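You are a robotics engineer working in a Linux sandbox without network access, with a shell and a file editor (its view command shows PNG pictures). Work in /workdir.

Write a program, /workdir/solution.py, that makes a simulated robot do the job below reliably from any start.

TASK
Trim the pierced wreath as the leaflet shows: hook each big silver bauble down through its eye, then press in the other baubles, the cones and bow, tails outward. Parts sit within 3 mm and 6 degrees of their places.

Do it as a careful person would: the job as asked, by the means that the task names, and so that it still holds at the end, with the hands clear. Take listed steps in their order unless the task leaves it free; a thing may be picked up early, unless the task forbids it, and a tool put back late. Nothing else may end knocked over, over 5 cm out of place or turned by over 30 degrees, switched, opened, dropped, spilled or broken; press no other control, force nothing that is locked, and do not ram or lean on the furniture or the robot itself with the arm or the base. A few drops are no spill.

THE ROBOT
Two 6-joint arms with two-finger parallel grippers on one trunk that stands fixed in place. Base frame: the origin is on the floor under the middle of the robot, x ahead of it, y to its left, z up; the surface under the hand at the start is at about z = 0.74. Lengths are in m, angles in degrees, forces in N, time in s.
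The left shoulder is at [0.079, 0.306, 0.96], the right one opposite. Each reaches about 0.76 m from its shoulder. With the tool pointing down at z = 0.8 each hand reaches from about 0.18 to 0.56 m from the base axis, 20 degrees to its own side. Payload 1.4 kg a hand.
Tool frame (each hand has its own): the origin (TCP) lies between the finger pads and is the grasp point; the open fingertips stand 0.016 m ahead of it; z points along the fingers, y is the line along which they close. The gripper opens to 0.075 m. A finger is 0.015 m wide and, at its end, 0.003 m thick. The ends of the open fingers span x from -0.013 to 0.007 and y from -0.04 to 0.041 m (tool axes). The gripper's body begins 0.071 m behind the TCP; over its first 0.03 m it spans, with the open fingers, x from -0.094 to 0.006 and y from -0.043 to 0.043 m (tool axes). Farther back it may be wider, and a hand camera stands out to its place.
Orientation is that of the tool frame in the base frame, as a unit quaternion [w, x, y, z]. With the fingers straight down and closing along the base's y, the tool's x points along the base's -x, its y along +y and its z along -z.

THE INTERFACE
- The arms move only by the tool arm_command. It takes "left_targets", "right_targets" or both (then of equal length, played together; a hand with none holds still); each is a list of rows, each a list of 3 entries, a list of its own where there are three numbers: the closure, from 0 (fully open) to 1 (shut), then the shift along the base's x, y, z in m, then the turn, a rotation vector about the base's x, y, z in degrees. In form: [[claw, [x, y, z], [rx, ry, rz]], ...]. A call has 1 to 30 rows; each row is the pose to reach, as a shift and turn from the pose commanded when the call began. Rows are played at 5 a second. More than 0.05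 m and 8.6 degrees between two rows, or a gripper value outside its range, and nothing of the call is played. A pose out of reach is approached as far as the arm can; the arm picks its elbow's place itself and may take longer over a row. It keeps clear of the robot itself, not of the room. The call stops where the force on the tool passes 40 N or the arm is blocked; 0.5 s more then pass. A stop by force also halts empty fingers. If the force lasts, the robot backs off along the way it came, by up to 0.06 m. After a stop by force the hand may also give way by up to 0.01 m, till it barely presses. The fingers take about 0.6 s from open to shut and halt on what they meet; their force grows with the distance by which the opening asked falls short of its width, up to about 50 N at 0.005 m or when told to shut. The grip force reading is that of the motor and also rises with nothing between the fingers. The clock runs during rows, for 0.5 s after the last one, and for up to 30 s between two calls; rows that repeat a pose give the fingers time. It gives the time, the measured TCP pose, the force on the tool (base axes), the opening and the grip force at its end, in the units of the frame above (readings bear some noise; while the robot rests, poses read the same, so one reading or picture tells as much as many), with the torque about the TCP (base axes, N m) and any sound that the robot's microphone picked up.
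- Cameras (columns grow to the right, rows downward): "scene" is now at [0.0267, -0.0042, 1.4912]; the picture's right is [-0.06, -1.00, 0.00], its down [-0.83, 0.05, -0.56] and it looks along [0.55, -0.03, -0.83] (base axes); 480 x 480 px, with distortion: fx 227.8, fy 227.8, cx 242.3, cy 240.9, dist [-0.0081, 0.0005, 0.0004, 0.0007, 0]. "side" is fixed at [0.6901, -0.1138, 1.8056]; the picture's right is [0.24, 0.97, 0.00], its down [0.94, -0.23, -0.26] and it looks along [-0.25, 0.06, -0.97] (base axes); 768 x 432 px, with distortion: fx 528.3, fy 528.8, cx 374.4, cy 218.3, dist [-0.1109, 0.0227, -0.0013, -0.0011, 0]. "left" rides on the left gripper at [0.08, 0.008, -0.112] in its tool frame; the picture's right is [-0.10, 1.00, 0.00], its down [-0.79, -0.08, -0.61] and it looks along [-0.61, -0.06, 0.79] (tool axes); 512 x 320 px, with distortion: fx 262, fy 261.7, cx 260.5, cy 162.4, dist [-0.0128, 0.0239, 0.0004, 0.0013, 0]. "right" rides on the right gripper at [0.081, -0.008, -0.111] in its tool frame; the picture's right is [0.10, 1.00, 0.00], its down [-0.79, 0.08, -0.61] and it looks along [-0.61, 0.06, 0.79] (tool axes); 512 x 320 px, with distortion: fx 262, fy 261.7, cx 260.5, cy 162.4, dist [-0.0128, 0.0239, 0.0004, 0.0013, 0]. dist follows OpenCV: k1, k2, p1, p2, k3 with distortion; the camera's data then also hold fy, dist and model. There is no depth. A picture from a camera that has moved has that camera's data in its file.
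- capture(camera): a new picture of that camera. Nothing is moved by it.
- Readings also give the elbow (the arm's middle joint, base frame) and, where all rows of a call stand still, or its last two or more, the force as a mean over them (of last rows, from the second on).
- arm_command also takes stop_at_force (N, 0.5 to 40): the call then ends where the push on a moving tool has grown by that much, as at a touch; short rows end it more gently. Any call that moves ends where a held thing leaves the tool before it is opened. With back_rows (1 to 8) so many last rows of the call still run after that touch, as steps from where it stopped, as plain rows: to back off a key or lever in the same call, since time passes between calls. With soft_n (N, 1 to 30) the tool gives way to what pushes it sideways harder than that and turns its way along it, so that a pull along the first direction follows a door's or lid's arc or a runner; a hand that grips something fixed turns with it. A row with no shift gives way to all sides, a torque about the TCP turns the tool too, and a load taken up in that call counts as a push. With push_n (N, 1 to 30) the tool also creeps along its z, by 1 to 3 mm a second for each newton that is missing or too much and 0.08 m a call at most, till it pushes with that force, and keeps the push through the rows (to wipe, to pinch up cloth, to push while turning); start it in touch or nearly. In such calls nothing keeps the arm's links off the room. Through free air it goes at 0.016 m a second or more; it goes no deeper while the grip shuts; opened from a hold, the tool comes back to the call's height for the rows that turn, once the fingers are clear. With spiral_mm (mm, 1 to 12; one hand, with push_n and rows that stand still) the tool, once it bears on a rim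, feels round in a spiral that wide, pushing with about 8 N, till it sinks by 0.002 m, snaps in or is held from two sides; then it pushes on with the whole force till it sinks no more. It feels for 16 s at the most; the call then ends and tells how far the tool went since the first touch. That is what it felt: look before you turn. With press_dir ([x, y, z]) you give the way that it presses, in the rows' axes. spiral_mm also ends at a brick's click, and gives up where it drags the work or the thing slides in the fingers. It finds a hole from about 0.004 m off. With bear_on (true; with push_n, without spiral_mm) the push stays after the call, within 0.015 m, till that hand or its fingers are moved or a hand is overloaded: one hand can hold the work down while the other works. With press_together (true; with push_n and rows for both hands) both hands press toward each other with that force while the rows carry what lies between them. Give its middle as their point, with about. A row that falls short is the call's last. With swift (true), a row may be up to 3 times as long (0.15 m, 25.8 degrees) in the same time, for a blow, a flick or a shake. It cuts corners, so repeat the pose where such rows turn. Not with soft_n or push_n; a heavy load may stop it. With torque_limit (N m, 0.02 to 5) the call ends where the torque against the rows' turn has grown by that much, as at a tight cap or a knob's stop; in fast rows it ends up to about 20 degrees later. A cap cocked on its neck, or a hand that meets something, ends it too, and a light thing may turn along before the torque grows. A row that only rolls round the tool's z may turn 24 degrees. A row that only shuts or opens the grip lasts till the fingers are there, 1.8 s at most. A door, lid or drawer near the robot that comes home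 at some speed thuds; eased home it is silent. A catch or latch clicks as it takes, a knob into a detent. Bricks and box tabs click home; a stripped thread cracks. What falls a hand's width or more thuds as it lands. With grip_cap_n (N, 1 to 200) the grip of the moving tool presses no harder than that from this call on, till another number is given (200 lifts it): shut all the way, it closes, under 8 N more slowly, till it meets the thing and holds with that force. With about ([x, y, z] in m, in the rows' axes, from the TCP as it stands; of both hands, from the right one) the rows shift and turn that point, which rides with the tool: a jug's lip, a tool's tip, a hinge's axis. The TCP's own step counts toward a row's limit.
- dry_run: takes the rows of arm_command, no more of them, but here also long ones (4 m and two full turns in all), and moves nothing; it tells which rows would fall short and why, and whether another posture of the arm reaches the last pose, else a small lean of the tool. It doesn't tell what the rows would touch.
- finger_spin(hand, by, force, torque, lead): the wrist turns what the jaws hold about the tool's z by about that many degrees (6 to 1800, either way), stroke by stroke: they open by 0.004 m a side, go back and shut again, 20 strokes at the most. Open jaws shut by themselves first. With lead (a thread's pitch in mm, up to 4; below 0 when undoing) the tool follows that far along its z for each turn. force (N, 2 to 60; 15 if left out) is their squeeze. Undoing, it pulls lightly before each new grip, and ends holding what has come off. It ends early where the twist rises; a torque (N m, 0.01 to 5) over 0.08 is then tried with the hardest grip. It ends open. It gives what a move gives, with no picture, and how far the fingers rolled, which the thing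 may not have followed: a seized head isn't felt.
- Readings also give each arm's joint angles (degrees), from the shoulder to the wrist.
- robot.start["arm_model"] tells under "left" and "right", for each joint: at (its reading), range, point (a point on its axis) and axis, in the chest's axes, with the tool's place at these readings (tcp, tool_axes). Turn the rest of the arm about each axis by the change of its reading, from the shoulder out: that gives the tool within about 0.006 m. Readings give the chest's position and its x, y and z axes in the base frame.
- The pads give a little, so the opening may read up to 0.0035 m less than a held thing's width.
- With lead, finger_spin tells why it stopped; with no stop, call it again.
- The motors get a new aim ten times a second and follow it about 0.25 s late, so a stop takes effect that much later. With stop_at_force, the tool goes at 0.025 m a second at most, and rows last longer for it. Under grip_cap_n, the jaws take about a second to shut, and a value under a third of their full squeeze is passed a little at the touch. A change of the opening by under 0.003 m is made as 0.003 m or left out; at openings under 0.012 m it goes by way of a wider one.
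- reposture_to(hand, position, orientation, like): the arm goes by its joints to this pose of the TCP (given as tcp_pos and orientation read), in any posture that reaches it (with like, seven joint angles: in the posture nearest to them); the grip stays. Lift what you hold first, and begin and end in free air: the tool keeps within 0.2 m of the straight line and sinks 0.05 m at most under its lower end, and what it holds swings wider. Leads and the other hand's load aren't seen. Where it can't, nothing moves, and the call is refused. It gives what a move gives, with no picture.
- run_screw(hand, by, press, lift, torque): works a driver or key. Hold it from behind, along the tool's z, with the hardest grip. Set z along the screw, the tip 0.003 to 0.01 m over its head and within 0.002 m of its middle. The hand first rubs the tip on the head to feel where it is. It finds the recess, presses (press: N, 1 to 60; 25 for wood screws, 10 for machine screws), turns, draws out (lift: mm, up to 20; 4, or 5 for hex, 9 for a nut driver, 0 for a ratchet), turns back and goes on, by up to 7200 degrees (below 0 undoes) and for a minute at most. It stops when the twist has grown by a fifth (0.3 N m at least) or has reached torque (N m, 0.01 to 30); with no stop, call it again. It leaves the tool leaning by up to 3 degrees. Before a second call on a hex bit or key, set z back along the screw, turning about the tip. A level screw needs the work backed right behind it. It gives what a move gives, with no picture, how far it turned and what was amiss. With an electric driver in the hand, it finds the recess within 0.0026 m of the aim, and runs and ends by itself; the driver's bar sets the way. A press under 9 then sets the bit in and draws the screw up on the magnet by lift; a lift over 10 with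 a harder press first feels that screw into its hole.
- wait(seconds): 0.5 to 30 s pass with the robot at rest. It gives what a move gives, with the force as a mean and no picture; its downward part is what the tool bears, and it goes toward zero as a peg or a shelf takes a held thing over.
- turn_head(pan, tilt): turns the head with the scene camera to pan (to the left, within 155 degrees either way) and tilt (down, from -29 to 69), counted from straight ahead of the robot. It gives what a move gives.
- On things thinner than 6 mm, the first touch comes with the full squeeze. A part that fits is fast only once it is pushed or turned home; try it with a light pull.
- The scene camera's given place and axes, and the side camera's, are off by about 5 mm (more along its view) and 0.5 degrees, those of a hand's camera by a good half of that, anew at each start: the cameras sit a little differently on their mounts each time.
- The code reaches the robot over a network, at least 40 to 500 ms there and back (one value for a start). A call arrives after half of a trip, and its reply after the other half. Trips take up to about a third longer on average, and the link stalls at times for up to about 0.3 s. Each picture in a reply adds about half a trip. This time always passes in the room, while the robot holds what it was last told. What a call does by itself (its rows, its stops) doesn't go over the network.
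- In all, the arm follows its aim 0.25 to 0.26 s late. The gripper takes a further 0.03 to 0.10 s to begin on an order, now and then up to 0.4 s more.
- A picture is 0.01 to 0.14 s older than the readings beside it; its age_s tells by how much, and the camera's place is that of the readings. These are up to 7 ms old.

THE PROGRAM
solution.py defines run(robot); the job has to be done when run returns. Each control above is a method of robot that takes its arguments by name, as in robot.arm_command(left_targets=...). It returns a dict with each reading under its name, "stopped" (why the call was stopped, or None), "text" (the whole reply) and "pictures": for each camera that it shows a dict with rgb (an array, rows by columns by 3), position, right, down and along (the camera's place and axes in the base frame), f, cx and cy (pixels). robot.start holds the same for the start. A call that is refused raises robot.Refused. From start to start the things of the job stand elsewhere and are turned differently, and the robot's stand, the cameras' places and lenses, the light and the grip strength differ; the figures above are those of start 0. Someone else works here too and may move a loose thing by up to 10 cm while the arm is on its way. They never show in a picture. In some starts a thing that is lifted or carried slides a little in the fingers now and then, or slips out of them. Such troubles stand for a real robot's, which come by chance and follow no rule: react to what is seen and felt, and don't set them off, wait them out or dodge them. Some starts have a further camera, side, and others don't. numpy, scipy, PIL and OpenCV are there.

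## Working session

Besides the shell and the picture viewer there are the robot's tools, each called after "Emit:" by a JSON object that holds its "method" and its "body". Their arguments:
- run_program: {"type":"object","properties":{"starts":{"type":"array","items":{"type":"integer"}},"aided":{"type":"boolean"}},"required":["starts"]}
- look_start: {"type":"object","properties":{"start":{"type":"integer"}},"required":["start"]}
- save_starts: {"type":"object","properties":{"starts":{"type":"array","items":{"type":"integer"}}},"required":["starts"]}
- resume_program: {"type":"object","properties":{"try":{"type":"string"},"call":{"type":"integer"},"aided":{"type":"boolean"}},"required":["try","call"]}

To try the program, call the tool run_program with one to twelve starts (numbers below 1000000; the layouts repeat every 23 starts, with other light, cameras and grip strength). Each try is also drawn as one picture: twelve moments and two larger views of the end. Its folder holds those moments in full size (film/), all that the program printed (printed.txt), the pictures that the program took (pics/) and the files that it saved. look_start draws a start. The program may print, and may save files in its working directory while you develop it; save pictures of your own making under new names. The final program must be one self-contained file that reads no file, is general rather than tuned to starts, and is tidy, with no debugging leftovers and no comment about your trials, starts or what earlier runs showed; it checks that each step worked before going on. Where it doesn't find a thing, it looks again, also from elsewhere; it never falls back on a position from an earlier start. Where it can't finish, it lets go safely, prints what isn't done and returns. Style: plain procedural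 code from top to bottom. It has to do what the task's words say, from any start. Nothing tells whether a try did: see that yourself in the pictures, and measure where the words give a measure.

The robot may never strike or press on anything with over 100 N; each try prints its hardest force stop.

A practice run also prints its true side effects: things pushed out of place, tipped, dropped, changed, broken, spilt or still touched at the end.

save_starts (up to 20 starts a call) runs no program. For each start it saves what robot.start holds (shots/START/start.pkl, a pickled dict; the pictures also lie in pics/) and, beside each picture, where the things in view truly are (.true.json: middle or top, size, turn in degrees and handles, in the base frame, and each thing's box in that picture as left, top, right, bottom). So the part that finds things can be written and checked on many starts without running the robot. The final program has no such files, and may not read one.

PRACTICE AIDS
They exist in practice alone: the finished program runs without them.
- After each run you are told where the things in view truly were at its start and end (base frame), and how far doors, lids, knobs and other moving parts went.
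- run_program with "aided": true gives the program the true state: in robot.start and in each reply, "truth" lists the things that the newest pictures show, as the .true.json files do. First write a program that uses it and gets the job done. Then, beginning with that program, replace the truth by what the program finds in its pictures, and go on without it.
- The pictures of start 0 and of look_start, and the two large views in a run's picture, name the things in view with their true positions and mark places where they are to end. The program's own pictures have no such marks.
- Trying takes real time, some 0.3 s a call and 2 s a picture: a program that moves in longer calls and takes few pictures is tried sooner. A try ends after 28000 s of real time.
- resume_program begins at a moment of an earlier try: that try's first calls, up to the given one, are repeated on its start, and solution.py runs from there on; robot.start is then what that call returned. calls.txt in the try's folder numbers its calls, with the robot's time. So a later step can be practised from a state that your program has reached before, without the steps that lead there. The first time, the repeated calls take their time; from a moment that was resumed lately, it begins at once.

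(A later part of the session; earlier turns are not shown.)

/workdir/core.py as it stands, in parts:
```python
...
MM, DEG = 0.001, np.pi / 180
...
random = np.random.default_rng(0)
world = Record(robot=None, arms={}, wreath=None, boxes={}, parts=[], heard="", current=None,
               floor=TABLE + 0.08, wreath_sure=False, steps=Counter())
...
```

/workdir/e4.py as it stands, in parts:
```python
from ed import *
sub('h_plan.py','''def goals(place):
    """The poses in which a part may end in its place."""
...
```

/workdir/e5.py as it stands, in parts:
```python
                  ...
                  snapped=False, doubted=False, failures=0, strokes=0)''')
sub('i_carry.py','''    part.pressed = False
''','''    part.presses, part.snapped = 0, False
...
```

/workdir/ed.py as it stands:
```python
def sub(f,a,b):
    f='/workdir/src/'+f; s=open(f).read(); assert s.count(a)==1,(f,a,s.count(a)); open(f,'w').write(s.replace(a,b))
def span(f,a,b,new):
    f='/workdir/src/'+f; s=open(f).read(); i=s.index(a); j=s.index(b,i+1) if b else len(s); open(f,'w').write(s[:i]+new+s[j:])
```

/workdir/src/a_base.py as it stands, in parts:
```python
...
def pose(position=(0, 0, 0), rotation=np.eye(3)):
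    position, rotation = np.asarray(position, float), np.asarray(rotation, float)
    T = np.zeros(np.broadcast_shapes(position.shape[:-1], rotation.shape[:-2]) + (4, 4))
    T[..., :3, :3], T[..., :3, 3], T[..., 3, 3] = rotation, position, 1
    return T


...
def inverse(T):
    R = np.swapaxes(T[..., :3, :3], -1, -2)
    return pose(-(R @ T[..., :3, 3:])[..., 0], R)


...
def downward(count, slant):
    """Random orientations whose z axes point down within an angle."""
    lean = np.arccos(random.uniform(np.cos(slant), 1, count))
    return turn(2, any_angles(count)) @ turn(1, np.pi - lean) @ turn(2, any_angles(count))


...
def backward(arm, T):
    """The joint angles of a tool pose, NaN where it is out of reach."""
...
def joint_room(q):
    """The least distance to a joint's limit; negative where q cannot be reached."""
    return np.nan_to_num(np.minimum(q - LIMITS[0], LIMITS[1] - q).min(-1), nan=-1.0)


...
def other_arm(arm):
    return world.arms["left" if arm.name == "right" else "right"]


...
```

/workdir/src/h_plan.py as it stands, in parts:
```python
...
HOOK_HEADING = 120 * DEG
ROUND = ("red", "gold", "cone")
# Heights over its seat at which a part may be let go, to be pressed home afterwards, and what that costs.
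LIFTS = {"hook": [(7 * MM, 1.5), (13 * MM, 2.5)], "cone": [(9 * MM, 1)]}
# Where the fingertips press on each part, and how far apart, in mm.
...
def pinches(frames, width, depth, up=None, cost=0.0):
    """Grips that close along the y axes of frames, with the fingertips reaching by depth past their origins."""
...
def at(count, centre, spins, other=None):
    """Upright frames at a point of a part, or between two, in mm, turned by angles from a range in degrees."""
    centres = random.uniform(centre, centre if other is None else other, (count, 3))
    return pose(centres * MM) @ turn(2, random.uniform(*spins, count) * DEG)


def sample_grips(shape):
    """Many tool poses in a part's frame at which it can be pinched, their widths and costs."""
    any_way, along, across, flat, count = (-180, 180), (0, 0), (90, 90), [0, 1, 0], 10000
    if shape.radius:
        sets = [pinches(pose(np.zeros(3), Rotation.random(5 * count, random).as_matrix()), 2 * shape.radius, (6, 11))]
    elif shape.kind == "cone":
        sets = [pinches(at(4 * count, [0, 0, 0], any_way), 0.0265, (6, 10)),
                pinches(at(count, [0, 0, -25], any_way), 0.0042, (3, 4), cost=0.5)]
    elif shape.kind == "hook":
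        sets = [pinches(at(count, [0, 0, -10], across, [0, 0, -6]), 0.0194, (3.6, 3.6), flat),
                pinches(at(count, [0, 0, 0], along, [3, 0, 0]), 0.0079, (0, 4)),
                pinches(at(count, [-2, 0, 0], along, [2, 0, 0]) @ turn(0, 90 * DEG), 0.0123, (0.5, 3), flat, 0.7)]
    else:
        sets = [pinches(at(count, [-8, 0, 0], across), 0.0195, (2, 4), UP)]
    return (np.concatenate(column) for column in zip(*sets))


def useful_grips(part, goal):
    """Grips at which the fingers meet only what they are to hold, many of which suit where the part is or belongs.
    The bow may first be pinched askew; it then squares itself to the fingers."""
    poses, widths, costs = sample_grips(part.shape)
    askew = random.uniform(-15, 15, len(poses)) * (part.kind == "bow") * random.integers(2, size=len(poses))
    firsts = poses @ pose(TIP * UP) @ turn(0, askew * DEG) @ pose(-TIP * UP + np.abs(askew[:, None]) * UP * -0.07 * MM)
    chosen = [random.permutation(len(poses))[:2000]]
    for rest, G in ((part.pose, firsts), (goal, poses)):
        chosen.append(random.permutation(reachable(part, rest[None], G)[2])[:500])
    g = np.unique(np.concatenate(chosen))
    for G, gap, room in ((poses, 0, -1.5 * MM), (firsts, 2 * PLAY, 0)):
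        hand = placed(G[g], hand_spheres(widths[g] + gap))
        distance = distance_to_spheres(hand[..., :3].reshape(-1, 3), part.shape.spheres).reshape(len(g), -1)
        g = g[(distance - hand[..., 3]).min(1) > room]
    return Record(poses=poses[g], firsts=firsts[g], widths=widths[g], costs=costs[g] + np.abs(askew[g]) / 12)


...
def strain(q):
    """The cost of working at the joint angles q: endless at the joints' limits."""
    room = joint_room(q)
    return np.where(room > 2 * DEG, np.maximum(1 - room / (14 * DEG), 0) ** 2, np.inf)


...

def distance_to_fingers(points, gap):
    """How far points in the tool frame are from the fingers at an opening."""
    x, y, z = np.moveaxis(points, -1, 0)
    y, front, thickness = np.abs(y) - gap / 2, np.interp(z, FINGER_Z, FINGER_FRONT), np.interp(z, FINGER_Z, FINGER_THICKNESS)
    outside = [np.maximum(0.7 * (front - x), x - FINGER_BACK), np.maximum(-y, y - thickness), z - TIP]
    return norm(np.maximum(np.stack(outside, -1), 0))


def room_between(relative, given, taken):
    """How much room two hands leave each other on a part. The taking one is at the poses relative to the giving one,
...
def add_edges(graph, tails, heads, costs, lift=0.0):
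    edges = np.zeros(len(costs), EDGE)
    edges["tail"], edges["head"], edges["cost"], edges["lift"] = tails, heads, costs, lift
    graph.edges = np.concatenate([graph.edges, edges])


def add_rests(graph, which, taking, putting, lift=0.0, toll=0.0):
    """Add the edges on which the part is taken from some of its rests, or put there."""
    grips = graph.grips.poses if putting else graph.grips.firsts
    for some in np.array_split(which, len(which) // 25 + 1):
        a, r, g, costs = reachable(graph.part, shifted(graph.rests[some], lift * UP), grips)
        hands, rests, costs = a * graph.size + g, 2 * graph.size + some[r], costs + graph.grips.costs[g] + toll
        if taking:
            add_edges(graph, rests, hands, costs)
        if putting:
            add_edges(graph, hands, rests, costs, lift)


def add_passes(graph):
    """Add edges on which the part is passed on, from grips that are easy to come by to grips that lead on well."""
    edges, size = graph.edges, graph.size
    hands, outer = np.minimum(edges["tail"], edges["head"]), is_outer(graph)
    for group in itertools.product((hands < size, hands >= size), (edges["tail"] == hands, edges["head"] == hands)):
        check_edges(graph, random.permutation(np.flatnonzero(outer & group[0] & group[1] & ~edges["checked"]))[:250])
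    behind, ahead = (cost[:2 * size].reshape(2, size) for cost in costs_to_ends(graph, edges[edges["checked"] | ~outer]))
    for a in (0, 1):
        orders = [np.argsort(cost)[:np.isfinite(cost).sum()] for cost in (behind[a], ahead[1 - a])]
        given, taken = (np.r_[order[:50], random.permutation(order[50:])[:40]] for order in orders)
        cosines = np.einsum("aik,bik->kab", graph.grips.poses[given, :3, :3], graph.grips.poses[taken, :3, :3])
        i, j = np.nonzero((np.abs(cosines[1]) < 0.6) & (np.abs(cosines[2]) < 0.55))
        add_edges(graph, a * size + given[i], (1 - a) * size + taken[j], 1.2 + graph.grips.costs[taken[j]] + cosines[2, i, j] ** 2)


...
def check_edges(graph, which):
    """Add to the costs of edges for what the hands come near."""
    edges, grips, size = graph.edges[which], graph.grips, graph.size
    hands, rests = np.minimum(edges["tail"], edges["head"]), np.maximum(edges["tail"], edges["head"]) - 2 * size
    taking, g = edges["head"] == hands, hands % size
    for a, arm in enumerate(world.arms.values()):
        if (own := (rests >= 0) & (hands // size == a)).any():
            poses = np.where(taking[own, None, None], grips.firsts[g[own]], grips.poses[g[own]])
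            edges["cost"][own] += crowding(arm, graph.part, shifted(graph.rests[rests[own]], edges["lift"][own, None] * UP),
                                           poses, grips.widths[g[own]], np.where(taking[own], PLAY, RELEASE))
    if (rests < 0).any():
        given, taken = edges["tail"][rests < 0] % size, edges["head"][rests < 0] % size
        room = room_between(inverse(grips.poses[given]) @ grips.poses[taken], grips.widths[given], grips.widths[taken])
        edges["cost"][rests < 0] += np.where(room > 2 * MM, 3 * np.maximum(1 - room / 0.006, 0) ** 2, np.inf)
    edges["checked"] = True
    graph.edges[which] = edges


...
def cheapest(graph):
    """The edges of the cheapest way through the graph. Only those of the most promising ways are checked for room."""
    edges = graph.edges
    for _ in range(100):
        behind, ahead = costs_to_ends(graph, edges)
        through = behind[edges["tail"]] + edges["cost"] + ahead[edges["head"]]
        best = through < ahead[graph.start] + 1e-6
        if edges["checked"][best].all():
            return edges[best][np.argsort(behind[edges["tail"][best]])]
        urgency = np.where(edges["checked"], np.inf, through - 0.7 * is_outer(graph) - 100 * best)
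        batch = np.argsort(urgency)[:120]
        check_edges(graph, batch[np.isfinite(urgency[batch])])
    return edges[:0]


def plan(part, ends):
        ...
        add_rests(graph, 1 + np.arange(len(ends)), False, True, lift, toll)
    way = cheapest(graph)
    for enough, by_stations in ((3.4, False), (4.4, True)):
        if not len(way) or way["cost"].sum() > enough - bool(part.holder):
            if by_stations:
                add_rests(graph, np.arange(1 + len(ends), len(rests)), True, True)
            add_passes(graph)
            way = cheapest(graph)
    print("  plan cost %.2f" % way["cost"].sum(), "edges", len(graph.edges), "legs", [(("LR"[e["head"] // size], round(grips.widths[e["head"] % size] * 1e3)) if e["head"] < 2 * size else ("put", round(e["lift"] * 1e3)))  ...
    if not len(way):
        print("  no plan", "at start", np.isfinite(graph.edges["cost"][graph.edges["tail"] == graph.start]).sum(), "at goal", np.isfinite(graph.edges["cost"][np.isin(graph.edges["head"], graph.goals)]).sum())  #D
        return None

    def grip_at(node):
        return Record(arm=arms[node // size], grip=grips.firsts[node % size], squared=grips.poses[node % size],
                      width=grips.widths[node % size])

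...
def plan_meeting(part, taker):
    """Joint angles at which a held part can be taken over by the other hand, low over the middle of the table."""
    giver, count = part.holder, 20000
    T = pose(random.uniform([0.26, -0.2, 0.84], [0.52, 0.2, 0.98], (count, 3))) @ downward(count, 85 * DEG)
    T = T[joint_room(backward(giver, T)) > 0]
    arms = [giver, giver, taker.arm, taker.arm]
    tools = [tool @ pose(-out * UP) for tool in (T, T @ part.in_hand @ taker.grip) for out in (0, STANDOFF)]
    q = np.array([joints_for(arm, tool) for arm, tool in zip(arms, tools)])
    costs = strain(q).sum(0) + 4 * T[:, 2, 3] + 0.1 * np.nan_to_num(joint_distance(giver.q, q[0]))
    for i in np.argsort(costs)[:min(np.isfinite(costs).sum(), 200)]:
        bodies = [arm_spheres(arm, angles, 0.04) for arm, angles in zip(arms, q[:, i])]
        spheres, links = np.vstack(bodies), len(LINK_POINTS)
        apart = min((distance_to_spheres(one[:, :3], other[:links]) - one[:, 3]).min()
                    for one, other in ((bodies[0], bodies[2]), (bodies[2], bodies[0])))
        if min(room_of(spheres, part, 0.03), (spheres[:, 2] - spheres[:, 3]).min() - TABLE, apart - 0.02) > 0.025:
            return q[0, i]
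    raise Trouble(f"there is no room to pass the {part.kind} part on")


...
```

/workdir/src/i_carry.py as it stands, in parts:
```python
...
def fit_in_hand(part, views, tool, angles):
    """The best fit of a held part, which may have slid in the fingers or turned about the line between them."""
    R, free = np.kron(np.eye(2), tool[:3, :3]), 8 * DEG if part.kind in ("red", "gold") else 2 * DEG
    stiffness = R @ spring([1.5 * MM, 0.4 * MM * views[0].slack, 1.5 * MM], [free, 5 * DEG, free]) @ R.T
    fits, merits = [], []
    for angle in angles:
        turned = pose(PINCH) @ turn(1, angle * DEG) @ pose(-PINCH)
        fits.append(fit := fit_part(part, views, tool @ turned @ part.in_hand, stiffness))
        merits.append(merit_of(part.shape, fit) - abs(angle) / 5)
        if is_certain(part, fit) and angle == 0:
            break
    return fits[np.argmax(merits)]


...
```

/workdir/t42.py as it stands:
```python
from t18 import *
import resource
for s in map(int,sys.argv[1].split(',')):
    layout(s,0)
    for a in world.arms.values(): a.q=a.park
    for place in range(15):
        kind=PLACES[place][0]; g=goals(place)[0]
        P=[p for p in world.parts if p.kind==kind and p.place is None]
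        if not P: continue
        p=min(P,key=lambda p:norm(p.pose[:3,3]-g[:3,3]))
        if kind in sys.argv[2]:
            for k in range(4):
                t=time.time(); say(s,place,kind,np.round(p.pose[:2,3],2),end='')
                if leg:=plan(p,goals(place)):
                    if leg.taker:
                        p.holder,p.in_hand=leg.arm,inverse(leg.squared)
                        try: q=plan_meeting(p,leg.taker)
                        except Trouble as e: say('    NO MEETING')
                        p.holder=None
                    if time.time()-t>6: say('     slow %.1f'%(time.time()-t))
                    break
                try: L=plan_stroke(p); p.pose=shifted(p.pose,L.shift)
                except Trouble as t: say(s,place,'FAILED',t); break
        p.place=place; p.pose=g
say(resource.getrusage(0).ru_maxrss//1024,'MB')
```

```bash
cd /workdir && cat > e7.py <<'E'
from ed import *
span('h_plan.py','        sets = [pinches(at(count, [0, 0, -10], across','    else:','''        sets = [pinches(at(count, [0, 0, -15], across, [0, 0, -11]), 0.0194, (3.6, 3.6), flat),
                pinches(at(count, [-9, 0, -30], across, [-9, 0, -22]), 0.0014, (3.6, 3.6), flat, PINCH_COST),
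                pinches(at(count, [-1, 0, 1], along, [2, 0, 1]), 0.0079, (1.5, 4))]
''')
sub('h_plan.py','ROUND = (','PINCH_COST = 0.0\nROUND = (')
sub('h_plan.py','''        best = through < ahead[graph.start] + 1e-6
        if edges["checked"][best].all():
            return edges[best][np.argsort(behind[edges["tail"][best]])]
''','''        best = through < ahead[graph.start] + 1e-6
        if edges["checked"][best].all():
            return edges[best][np.unique(behind[edges["tail"][best]], return_index=True)[1]]
''')
sub('h_plan.py','''    if (rests < 0).any():
        given, taken = edges["tail"][rests < 0] % size, edges["head"][rests < 0] % size
        room = room_between(inverse(grips.poses[given]) @ grips.poses[taken], grips.widths[given], grips.widths[taken])
        edges["cost"][rests < 0] += np.where(room > 2 * MM, 3 * np.maximum(1 - room / 0.006, 0) ** 2, np.inf)
''','''        if (own := (rests < 0) & (edges["tail"] // size == a)).any():
            given, taken = edges["tail"][own] % size, edges["head"][own] % size
            relative = inverse(grips.poses[given]) @ grips.poses[taken]
            room = room_between(relative, grips.widths[given], grips.widths[taken])
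            reached = (strain(backward(other_arm(arm), graph.meetings[a] @ relative[:, None])) < 0.5).mean(1)
            costs = 3 * np.maximum(1 - room / 0.008, 0) ** 2 + np.maximum(1 - reached / 0.06, 0)
            edges["cost"][own] += np.where((room > 3 * MM) & (reached > 0.015), costs, np.inf)
''')
sub('h_plan.py','''    edges, size = graph.edges, graph.size
    hands, outer''','''    edges, size, graph.meetings = graph.edges, graph.size, [meetings(arm)[:300] for arm in world.arms.values()]
    hands, outer''')
sub('h_plan.py','''    giver, count = part.holder, 20000
    T = pose(random.uniform([0.26, -0.2, 0.84], [0.52, 0.2, 0.98], (count, 3))) @ downward(count, 85 * DEG)
    T = T[joint_room(backward(giver, T)) > 0]
''','''    giver, T = part.holder, meetings(part.holder)
''')
sub('h_plan.py','"""Joint angles at which a held part can be taken over by the other hand, low over the middle of the table."""','"""Joint angles at which a held part can be taken over by the other hand."""')
sub('h_plan.py','def distance_to_fingers','''def meetings(arm):
    """Tool poses low over the middle of the table, at which an arm can offer a part to the other."""
    T = pose(random.uniform([0.26, -0.2, 0.84], [0.52, 0.2, 0.98], (30000, 3))) @ downward(30000, 85 * DEG)
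    return T[strain(backward(arm, T)) < 0.5]


def distance_to_fingers''')
sub('h_plan.py','''        hands, rests, costs = a * graph.size + g, 2 * graph.size + some[r], costs + graph.grips.costs[g] + toll
        if taking:
            add_edges(graph, rests, hands, costs)
        if putting:
            add_edges(graph, hands, rests, costs, lift)
''','''        hands, rests = a * graph.size + g, 2 * graph.size + some[r]
        if taking:
            add_edges(graph, rests, hands, costs + graph.grips.costs[g])
        if putting:
            add_edges(graph, hands, rests, costs + toll + 3 * graph.grips.rough[g] * np.isin(rests, graph.goals), lift)
''')
sub('h_plan.py','''    return Record(poses=poses[g], firsts=firsts[g], widths=widths[g], costs=costs[g] + np.abs(askew[g]) / 12)''','''    return Record(poses=poses[g], firsts=firsts[g], widths=widths[g], costs=costs[g] + np.abs(askew[g]) / 12,
                  rough=(part.kind == "hook") & (np.abs(poses[g, 1, 1]) < 0.9))''')
sub('h_plan.py','''1.2 + graph.grips.costs[taken[j]] + cosines[2, i, j] ** 2)''','''1.2 + 3 * graph.grips.rough[taken[j]] + cosines[2, i, j] ** 2)''')
sub('h_plan.py','LIFTS = {"hook": [(7 * MM, 1.5), (13 * MM, 2.5)]','LIFTS = {"hook": [(7 * MM, 1), (13 * MM, 1.5)]')
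sub('i_carry.py','''R, free = np.kron(np.eye(2), tool[:3, :3]), 8 * DEG if part.kind in ("red", "gold") else 2 * DEG''','''R, free = np.kron(np.eye(2), tool[:3, :3]), 8 * DEG if part.kind in ("red", "gold") or part.width < 0.005 else 2 * DEG''')
E
python3 e7.py && python3 build.py && time python3 t42.py 0,3,10,20,21,22 hook 2>&1 | sed "s/[' ]\+/ /g; s/plan cost//; s/legs//; s/edges [0-9]*//; s/[(),]//g" | cut -c1-200
```

```text
0 3 hook [0.46 0.2 ]  3.80   [ L  1 5 1.0  R  8 pass  1.5  put  0 5 1.3]
0 4 hook [0.65 0.18]  0.00   []
 no plan at start 0 at goal 1168
 stroke left merit 3.96 square 0.96 cost 0.00 tilt 28 [-78.78 -13.89 0. ] [19.23 3.59 -1.43] 370
0 4 hook [0.57 0.17]  4.94   [ L  19 0 1.2  R  8 pass  1.4  put  7 33 2.4]
0 5 hook [0.33 0.23]  0.00   []
 no plan at start 515 at goal 292
 stroke left merit 4.31 square 0.99 cost 0.02 tilt 15 [ 9.55 -54.16 0. ] [-3.94 22.39 -2.14] 421
0 5 hook [0.34 0.17]  0.00   []
 no plan at start 419 at goal 260
0 5 FAILED there is no better spot for the hook part
3 3 hook [0.67 0.23]  0.00   []
 no plan at start 175 at goal 0
 stroke left merit 3.85 square 0.93 cost 0.11 tilt 30 [-35.35 42.13 0. ] [ 15.6 -18.37 -2.34] 212
3 3 hook [0.63 0.27]  0.00   []
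 no plan at start 182 at goal 2
3 3 FAILED there is no better spot for the hook part
3 4 hook [0.32 0.1 ]  3.22   [ L  1 7 1.0  R  8 pass  1.2  put  0 6 1.0]
3 5 hook [0.35 0.21]  6.57   [ L  1 47 1.4  put  0 47 1.2  R  1 14 1.4  L  8 pass  1.3  put  0 44 1.3]
10 3 hook [0.26 0.15]  0.00   []
 no plan at start 0 at goal 1403
 stroke left merit 1.45 square 0.93 cost 1.06 tilt 4 [ 17.32 -10. 0. ] [-39.88 22.78 -3.79] 4
 stroke right merit 1.50 square 0.69 cost 0.53 tilt 14 [ 17.32 -10. 0. ] [-36.33 21.23 -2.09] 4
10 3 hook [0.28 0.14]  0.00   []
 no plan at start 0 at goal 1507
 stroke left merit 3.26 square 0.96 cost 0.21 tilt 1 [-47.63 -27.5 0. ] [12.69 7.07 -3.88] 27
10 3 hook [0.23 0.11]  5.30   [ L  19 14 1.0  put  0 14 1.0  L  1 0 1.0  R  8 pass  1.2  put  0 11 1.1]
10 4 hook [0.54 0.15]  3.32   [ L  1 15 1.0  R  8 pass  1.3  put  0 10 1.0]
10 5 hook [0.4 0.33]  5.32   [ L  19 15 1.1  R  8 pass  1.4  put  13 19 2.9]
 NO MEETING
20 3 hook [0.28 0.29]  5.39   [ L  1 11 1.0  put  0 11 1.0  L  1 2 1.0  R  8 pass  1.2  put  0 3 1.2]
20 4 hook [0.51 0.33]  0.00   []
 no plan at start 81 at goal 1198
20 4 FAILED there is no way to move the hook part
20 5 hook [0.26 0.32]  7.08   [ L  19 7 1.0  put  0 7 1.0  R  1 10 1.0  L  8 pass  1.2  put  13 15 2.8]
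21 3 hook [0.44 0.14]  0.00   []
 no plan at start 0 at goal 1341
 stroke left merit 2.86 square 0.98 cost 1.15 tilt 2 [-69.28 -40. 0. ] [16.73 9.52 -3.82] 20
 stroke right merit 3.22 square 0.95 cost 0.71 tilt 42 [-69.28 -40. 0. ] [18.36 10.5 1.26] 27
21 3 hook [0.37 0.1 ]  3.43   [ L  1 10 1.0  R  8 pass  1.2  put  0 1 1.2]
21 4 hook [0.35 0.15]  5.18   [ L  1 35 1.8  R  8 pass  2.2  put  0 24 1.2]
21 5 hook [0.64 0.24]  7.54   [ L  1 30 1.3  R  8 pass  2.0  put  13 37 4.2]
22 3 hook [0.47 0.24]  4.18   [ L  1 18 1.8  R  8 pass  1.3  put  0 34 1.1]
22 4 hook [0.63 0.29]  3.45   [ L  1 24 1.1  R  8 pass  1.3  put  0 22 1.0]
22 5 hook [0.48 0.45]  3.56   [ L  1 11 1.0  R  8 pass  1.2  put  0 58 1.3]
272 MB
real	0m33.960s
user	0m33.335s
sys	0m0.820s
```

```bash
cd /workdir && wc -l src/*.py && cat solution.py && cat dv.py && ls runs | tail -20
```

```text
   490 src/a_base.py
   449 src/b_wreath.py
    75 src/c_room.py
    97 src/d_shapes.py
   248 src/e_fit.py
   178 src/f_find.py
   122 src/g_hands.py
   434 src/h_plan.py
   438 src/i_carry.py
   215 src/j_job.py
  2746 total
import sys; sys.path.insert(0,'/workdir')
import dv
def run(robot): dv.dev_run(robot)
# helpers for the physical tests
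import sys,time,pickle; sys.path.insert(0,'/workdir')
import core as C, rec
from core import *
np.set_printoptions(precision=2,suppress=True,linewidth=200)
KIND={'big eyed bauble':'silver','beaded wreath hook':'hook','capless red bauble':'red','capless gold bauble':'gold','stemmed pine cone':'cone','velvet bow':'bow'}
N=dict(silver=3,hook=3,red=3,gold=3,cone=2,bow=1)
def setup():
    start_arms()
    for a in world.arms.values(): park(a)
    find_leaflet(glance_at_wreath())
    for k in range(3):
        try: V=calibrate(); break
        except Trouble as t:
            print(t)
            for a in world.arms.values(): park(a)
    S=[look()]
    for a in world.arms.values():
        s=survey(a); S+=s; park(a); find_board(a.name,S[0],s)
    world.floor=TABLE; V=S[1:]
    for k in N:
        c,m=likely_centres(SHAPES[k],V); F=[]
        for p,x in list(zip(c,m))[:N[k]+4]:
            part=new_part(k,pose(p)); W=best_views(V,p)
            if W: f=search_part(part,W,p); part.pose=f.pose; F.append((share_met(f)+x*.5,part))
        got=[]
        for x,p in sorted(F,key=lambda r:-r[0]):
            if len(got)<N[k] and all(norm(p.pose[:3,3]-o.pose[:3,3])>.02 for o in got): got.append(p); print(k,p.pose[:3,3]*1e3,'%.2f'%x)
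        world.parts+=got
    take_readings(world.robot.wait(seconds=.5))
    rec.checkpoint(C,'ck.pkl',S); print('calls',world.robot.n)
def resume(robot,d,name='ck.pkl'):
    x=rec.restore(C,f'/workdir/runs/{d}/{name}')
    for a in world.arms.values(): a.lean=getattr(a,'lean',np.zeros(6)); a.leads=getattr(a,'leads',np.zeros((3,6))); a.lag_bias=a.lag_bias*~UNLOADED
    for p in world.parts:
        for k,x in vars(new_part(p.kind,p.pose)).items(): vars(p).setdefault(k,x)
    take_readings(robot.start); return x
def tr(kind,p):
    T=[t for t in world.robot.truth or [] if KIND.get(t['name'])==kind]
    if not T: return None
    t=min(T,key=lambda t:norm(np.array(t['centre'])-p)); return t['centre'],round(t['yaw'],1),t['tilt']
def inspect(part,arms,n=3):
    part.views=[]
    for k in range(n): look_closely(part,arms)
    f=search_part(part,part.views,part.pose[:3,3]); part.pose=f.pose
    print('seen',part.kind,part.pose[:3,3]*1e3,'z',part.pose[:3,2],'x',part.pose[:3,0],f.met,f.expected,tr(part.kind,part.pose[:3,3]))
def nearest(kind,p): return min((x for x in world.parts if x.kind==kind),key=lambda x:norm(x.pose[:2,3]-p[:2]))
def show(arm,t=''):
    print(t,'tool',tool_of(arm)[:3,3]*1e3,'F',arm.force,'lag',(arm.aim-arm.q)/DEG,'gap %.1f'%(arm.gap*1e3),arm.grip_force,world.heard.replace('None','').split()); world.heard=''
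def compare():
    """lists the parts against the truth of the newest scene picture"""
    T=world.robot.capture(camera='scene').get('truth') or []
    world.truth0=T; out=[]
    for t in T:
        k=KIND.get(t['name'])
        if k:
            d=[norm(p.pose[:3,3]-t['centre']) for p in world.parts if p.kind==k]
            if not d or min(d)>.022: out.append(('MISSED',k,t['centre']))
    say('parts',len(world.parts),'seen',len(T)-1,out)
def surroundings():
    lean=turn(1,LEAFLET_LEAN-np.pi/2)@pose([LEAFLET_SIZE[0],0,0]); foot=world.boxes['leaflet'][0]@inverse(lean@pose([0,0,-.06]))
    for name,(low,high) in SURROUNDINGS.items(): world.boxes[name]=(pose(foot[:3,3]+np.add(low,high)/2),np.subtract(high,low)/2)
def auto_resume(robot):
    """finds the checkpoint that belongs to the moment resumed; False at a fresh start"""
    import os,glob,re
    world.robot=rec.Rec(robot); t=robot.start['clock']
    if t<5: return False
    s=int(re.search(r'start(\d+)',os.getcwd()).group(1)); best=[]
    for f in glob.glob(f'/workdir/runs/*_start{s}/ck*.pkl'):
        d=os.path.dirname(f); m=re.search(r'ck_(\d+)',f)
        if not os.path.exists(d+'/calls.txt'): continue
        L=open(d+'/calls.txt').read().splitlines(); n=int(m.group(1)) if m else len(L)
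        if n<=len(L): best.append((abs(float(L[n-1].split()[1])-t),f))
    dt,f=min(best); say('resumed',f,dt); resume(robot,f.split('/')[-2],f.split('/')[-1])
    if f.endswith('/ck.pkl'): world.boxes.update(pickle.load(open('/workdir/v/boards.pkl','rb'))[s%23])
    if 'wall' not in world.boxes: surroundings()
    return True
def one_thread():
    import ctypes,glob,os
    for f in glob.glob(os.path.dirname(np.__file__)+'.libs/*openblas*'):
        L=ctypes.CDLL(f)
        for n in ('scipy_openblas_set_num_threads64_','openblas_set_num_threads64_','openblas_set_num_threads'):
            if hasattr(L,n): getattr(L,n)(1)
    cv2.setNumThreads(1)
one_thread()

def verdict(T):
    """truth list -> per place: offset in mm (radial, tangential, up), tilt, yaw"""
    W=[t for t in T if t['name']=='pierced wreath'][0]; keep=world.wreath
    world.wreath=pose([*W['centre'][:2],WREATH_TOP])@turn(2,W['yaw']*DEG); out=[]; bad=[]
    for place,(kind,ang) in enumerate(PLACES):
        c={'silver':carry(turn(1,114*DEG),np.array([[0,0,9.3]]))[0],'hook':[0,0,-15.7],'red':[0,0,-5.3],'gold':[0,0,-5.3],'cone':[0,0,-5],'bow':[7.4,0,-10.3]}[kind]
        e=carry(goals(place)[0],np.array([c])*MM)[0]; L=[t for t in T if KIND.get(t['name'])==kind]
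        if not L: bad.append((place,kind,'unseen')); continue
        t=min(L,key=lambda t:norm(t['centre']-e)); o=(t['centre']-e)@(world.wreath@turn(2,ang*DEG))[:3,:3]*1e3
        yaw=(t['yaw']-heading(goals(place)[0][:3,0])/DEG+180)%360-180
        out.append((place,kind,np.round(o).tolist(),t['tilt'],round(yaw)))
        if norm(o)>2.9 or abs(t['tilt']-114*(kind=='silver'))>4 or kind in('silver','bow') and abs((yaw+(0 if kind=='bow' else 0)+180)%360-180)>4: bad.append(out[-1])
    world.wreath=keep; return out,bad
def dev_run(robot,limit=3300):
    import traceback
    try:
        fresh=not auto_resume(robot); world.robot.limit=limit; world.robot.clock=robot.start['clock']
        if fresh: set_up(); dev_checkpoint()
        do_job()
    except Trouble as t: say('TROUBLE',t)
    except rec.TimeUp: say('TIME UP')
    except Exception: say(traceback.format_exc()[-1200:]); C.print(traceback.format_exc())
    finish()
    T=world.robot.capture(camera='scene').get('truth')
    say('t %.0f'%world.robot.clock,'unfilled',[p for p in range(15) if not part_at(p)],'steps',[world.steps[p] for p in range(15)])
    if T:
        out,bad=verdict(T); C.print('VERDICT',out); say('bad',bad)
031_start20
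031_start21
031_start22
032_start10
033_start10
034_start10
035_start10
036_start10
037_start0
037_start1
037_start11
037_start13
037_start16
037_start19
037_start20
037_start21
037_start22
037_start3
037_start6
037_start8
```

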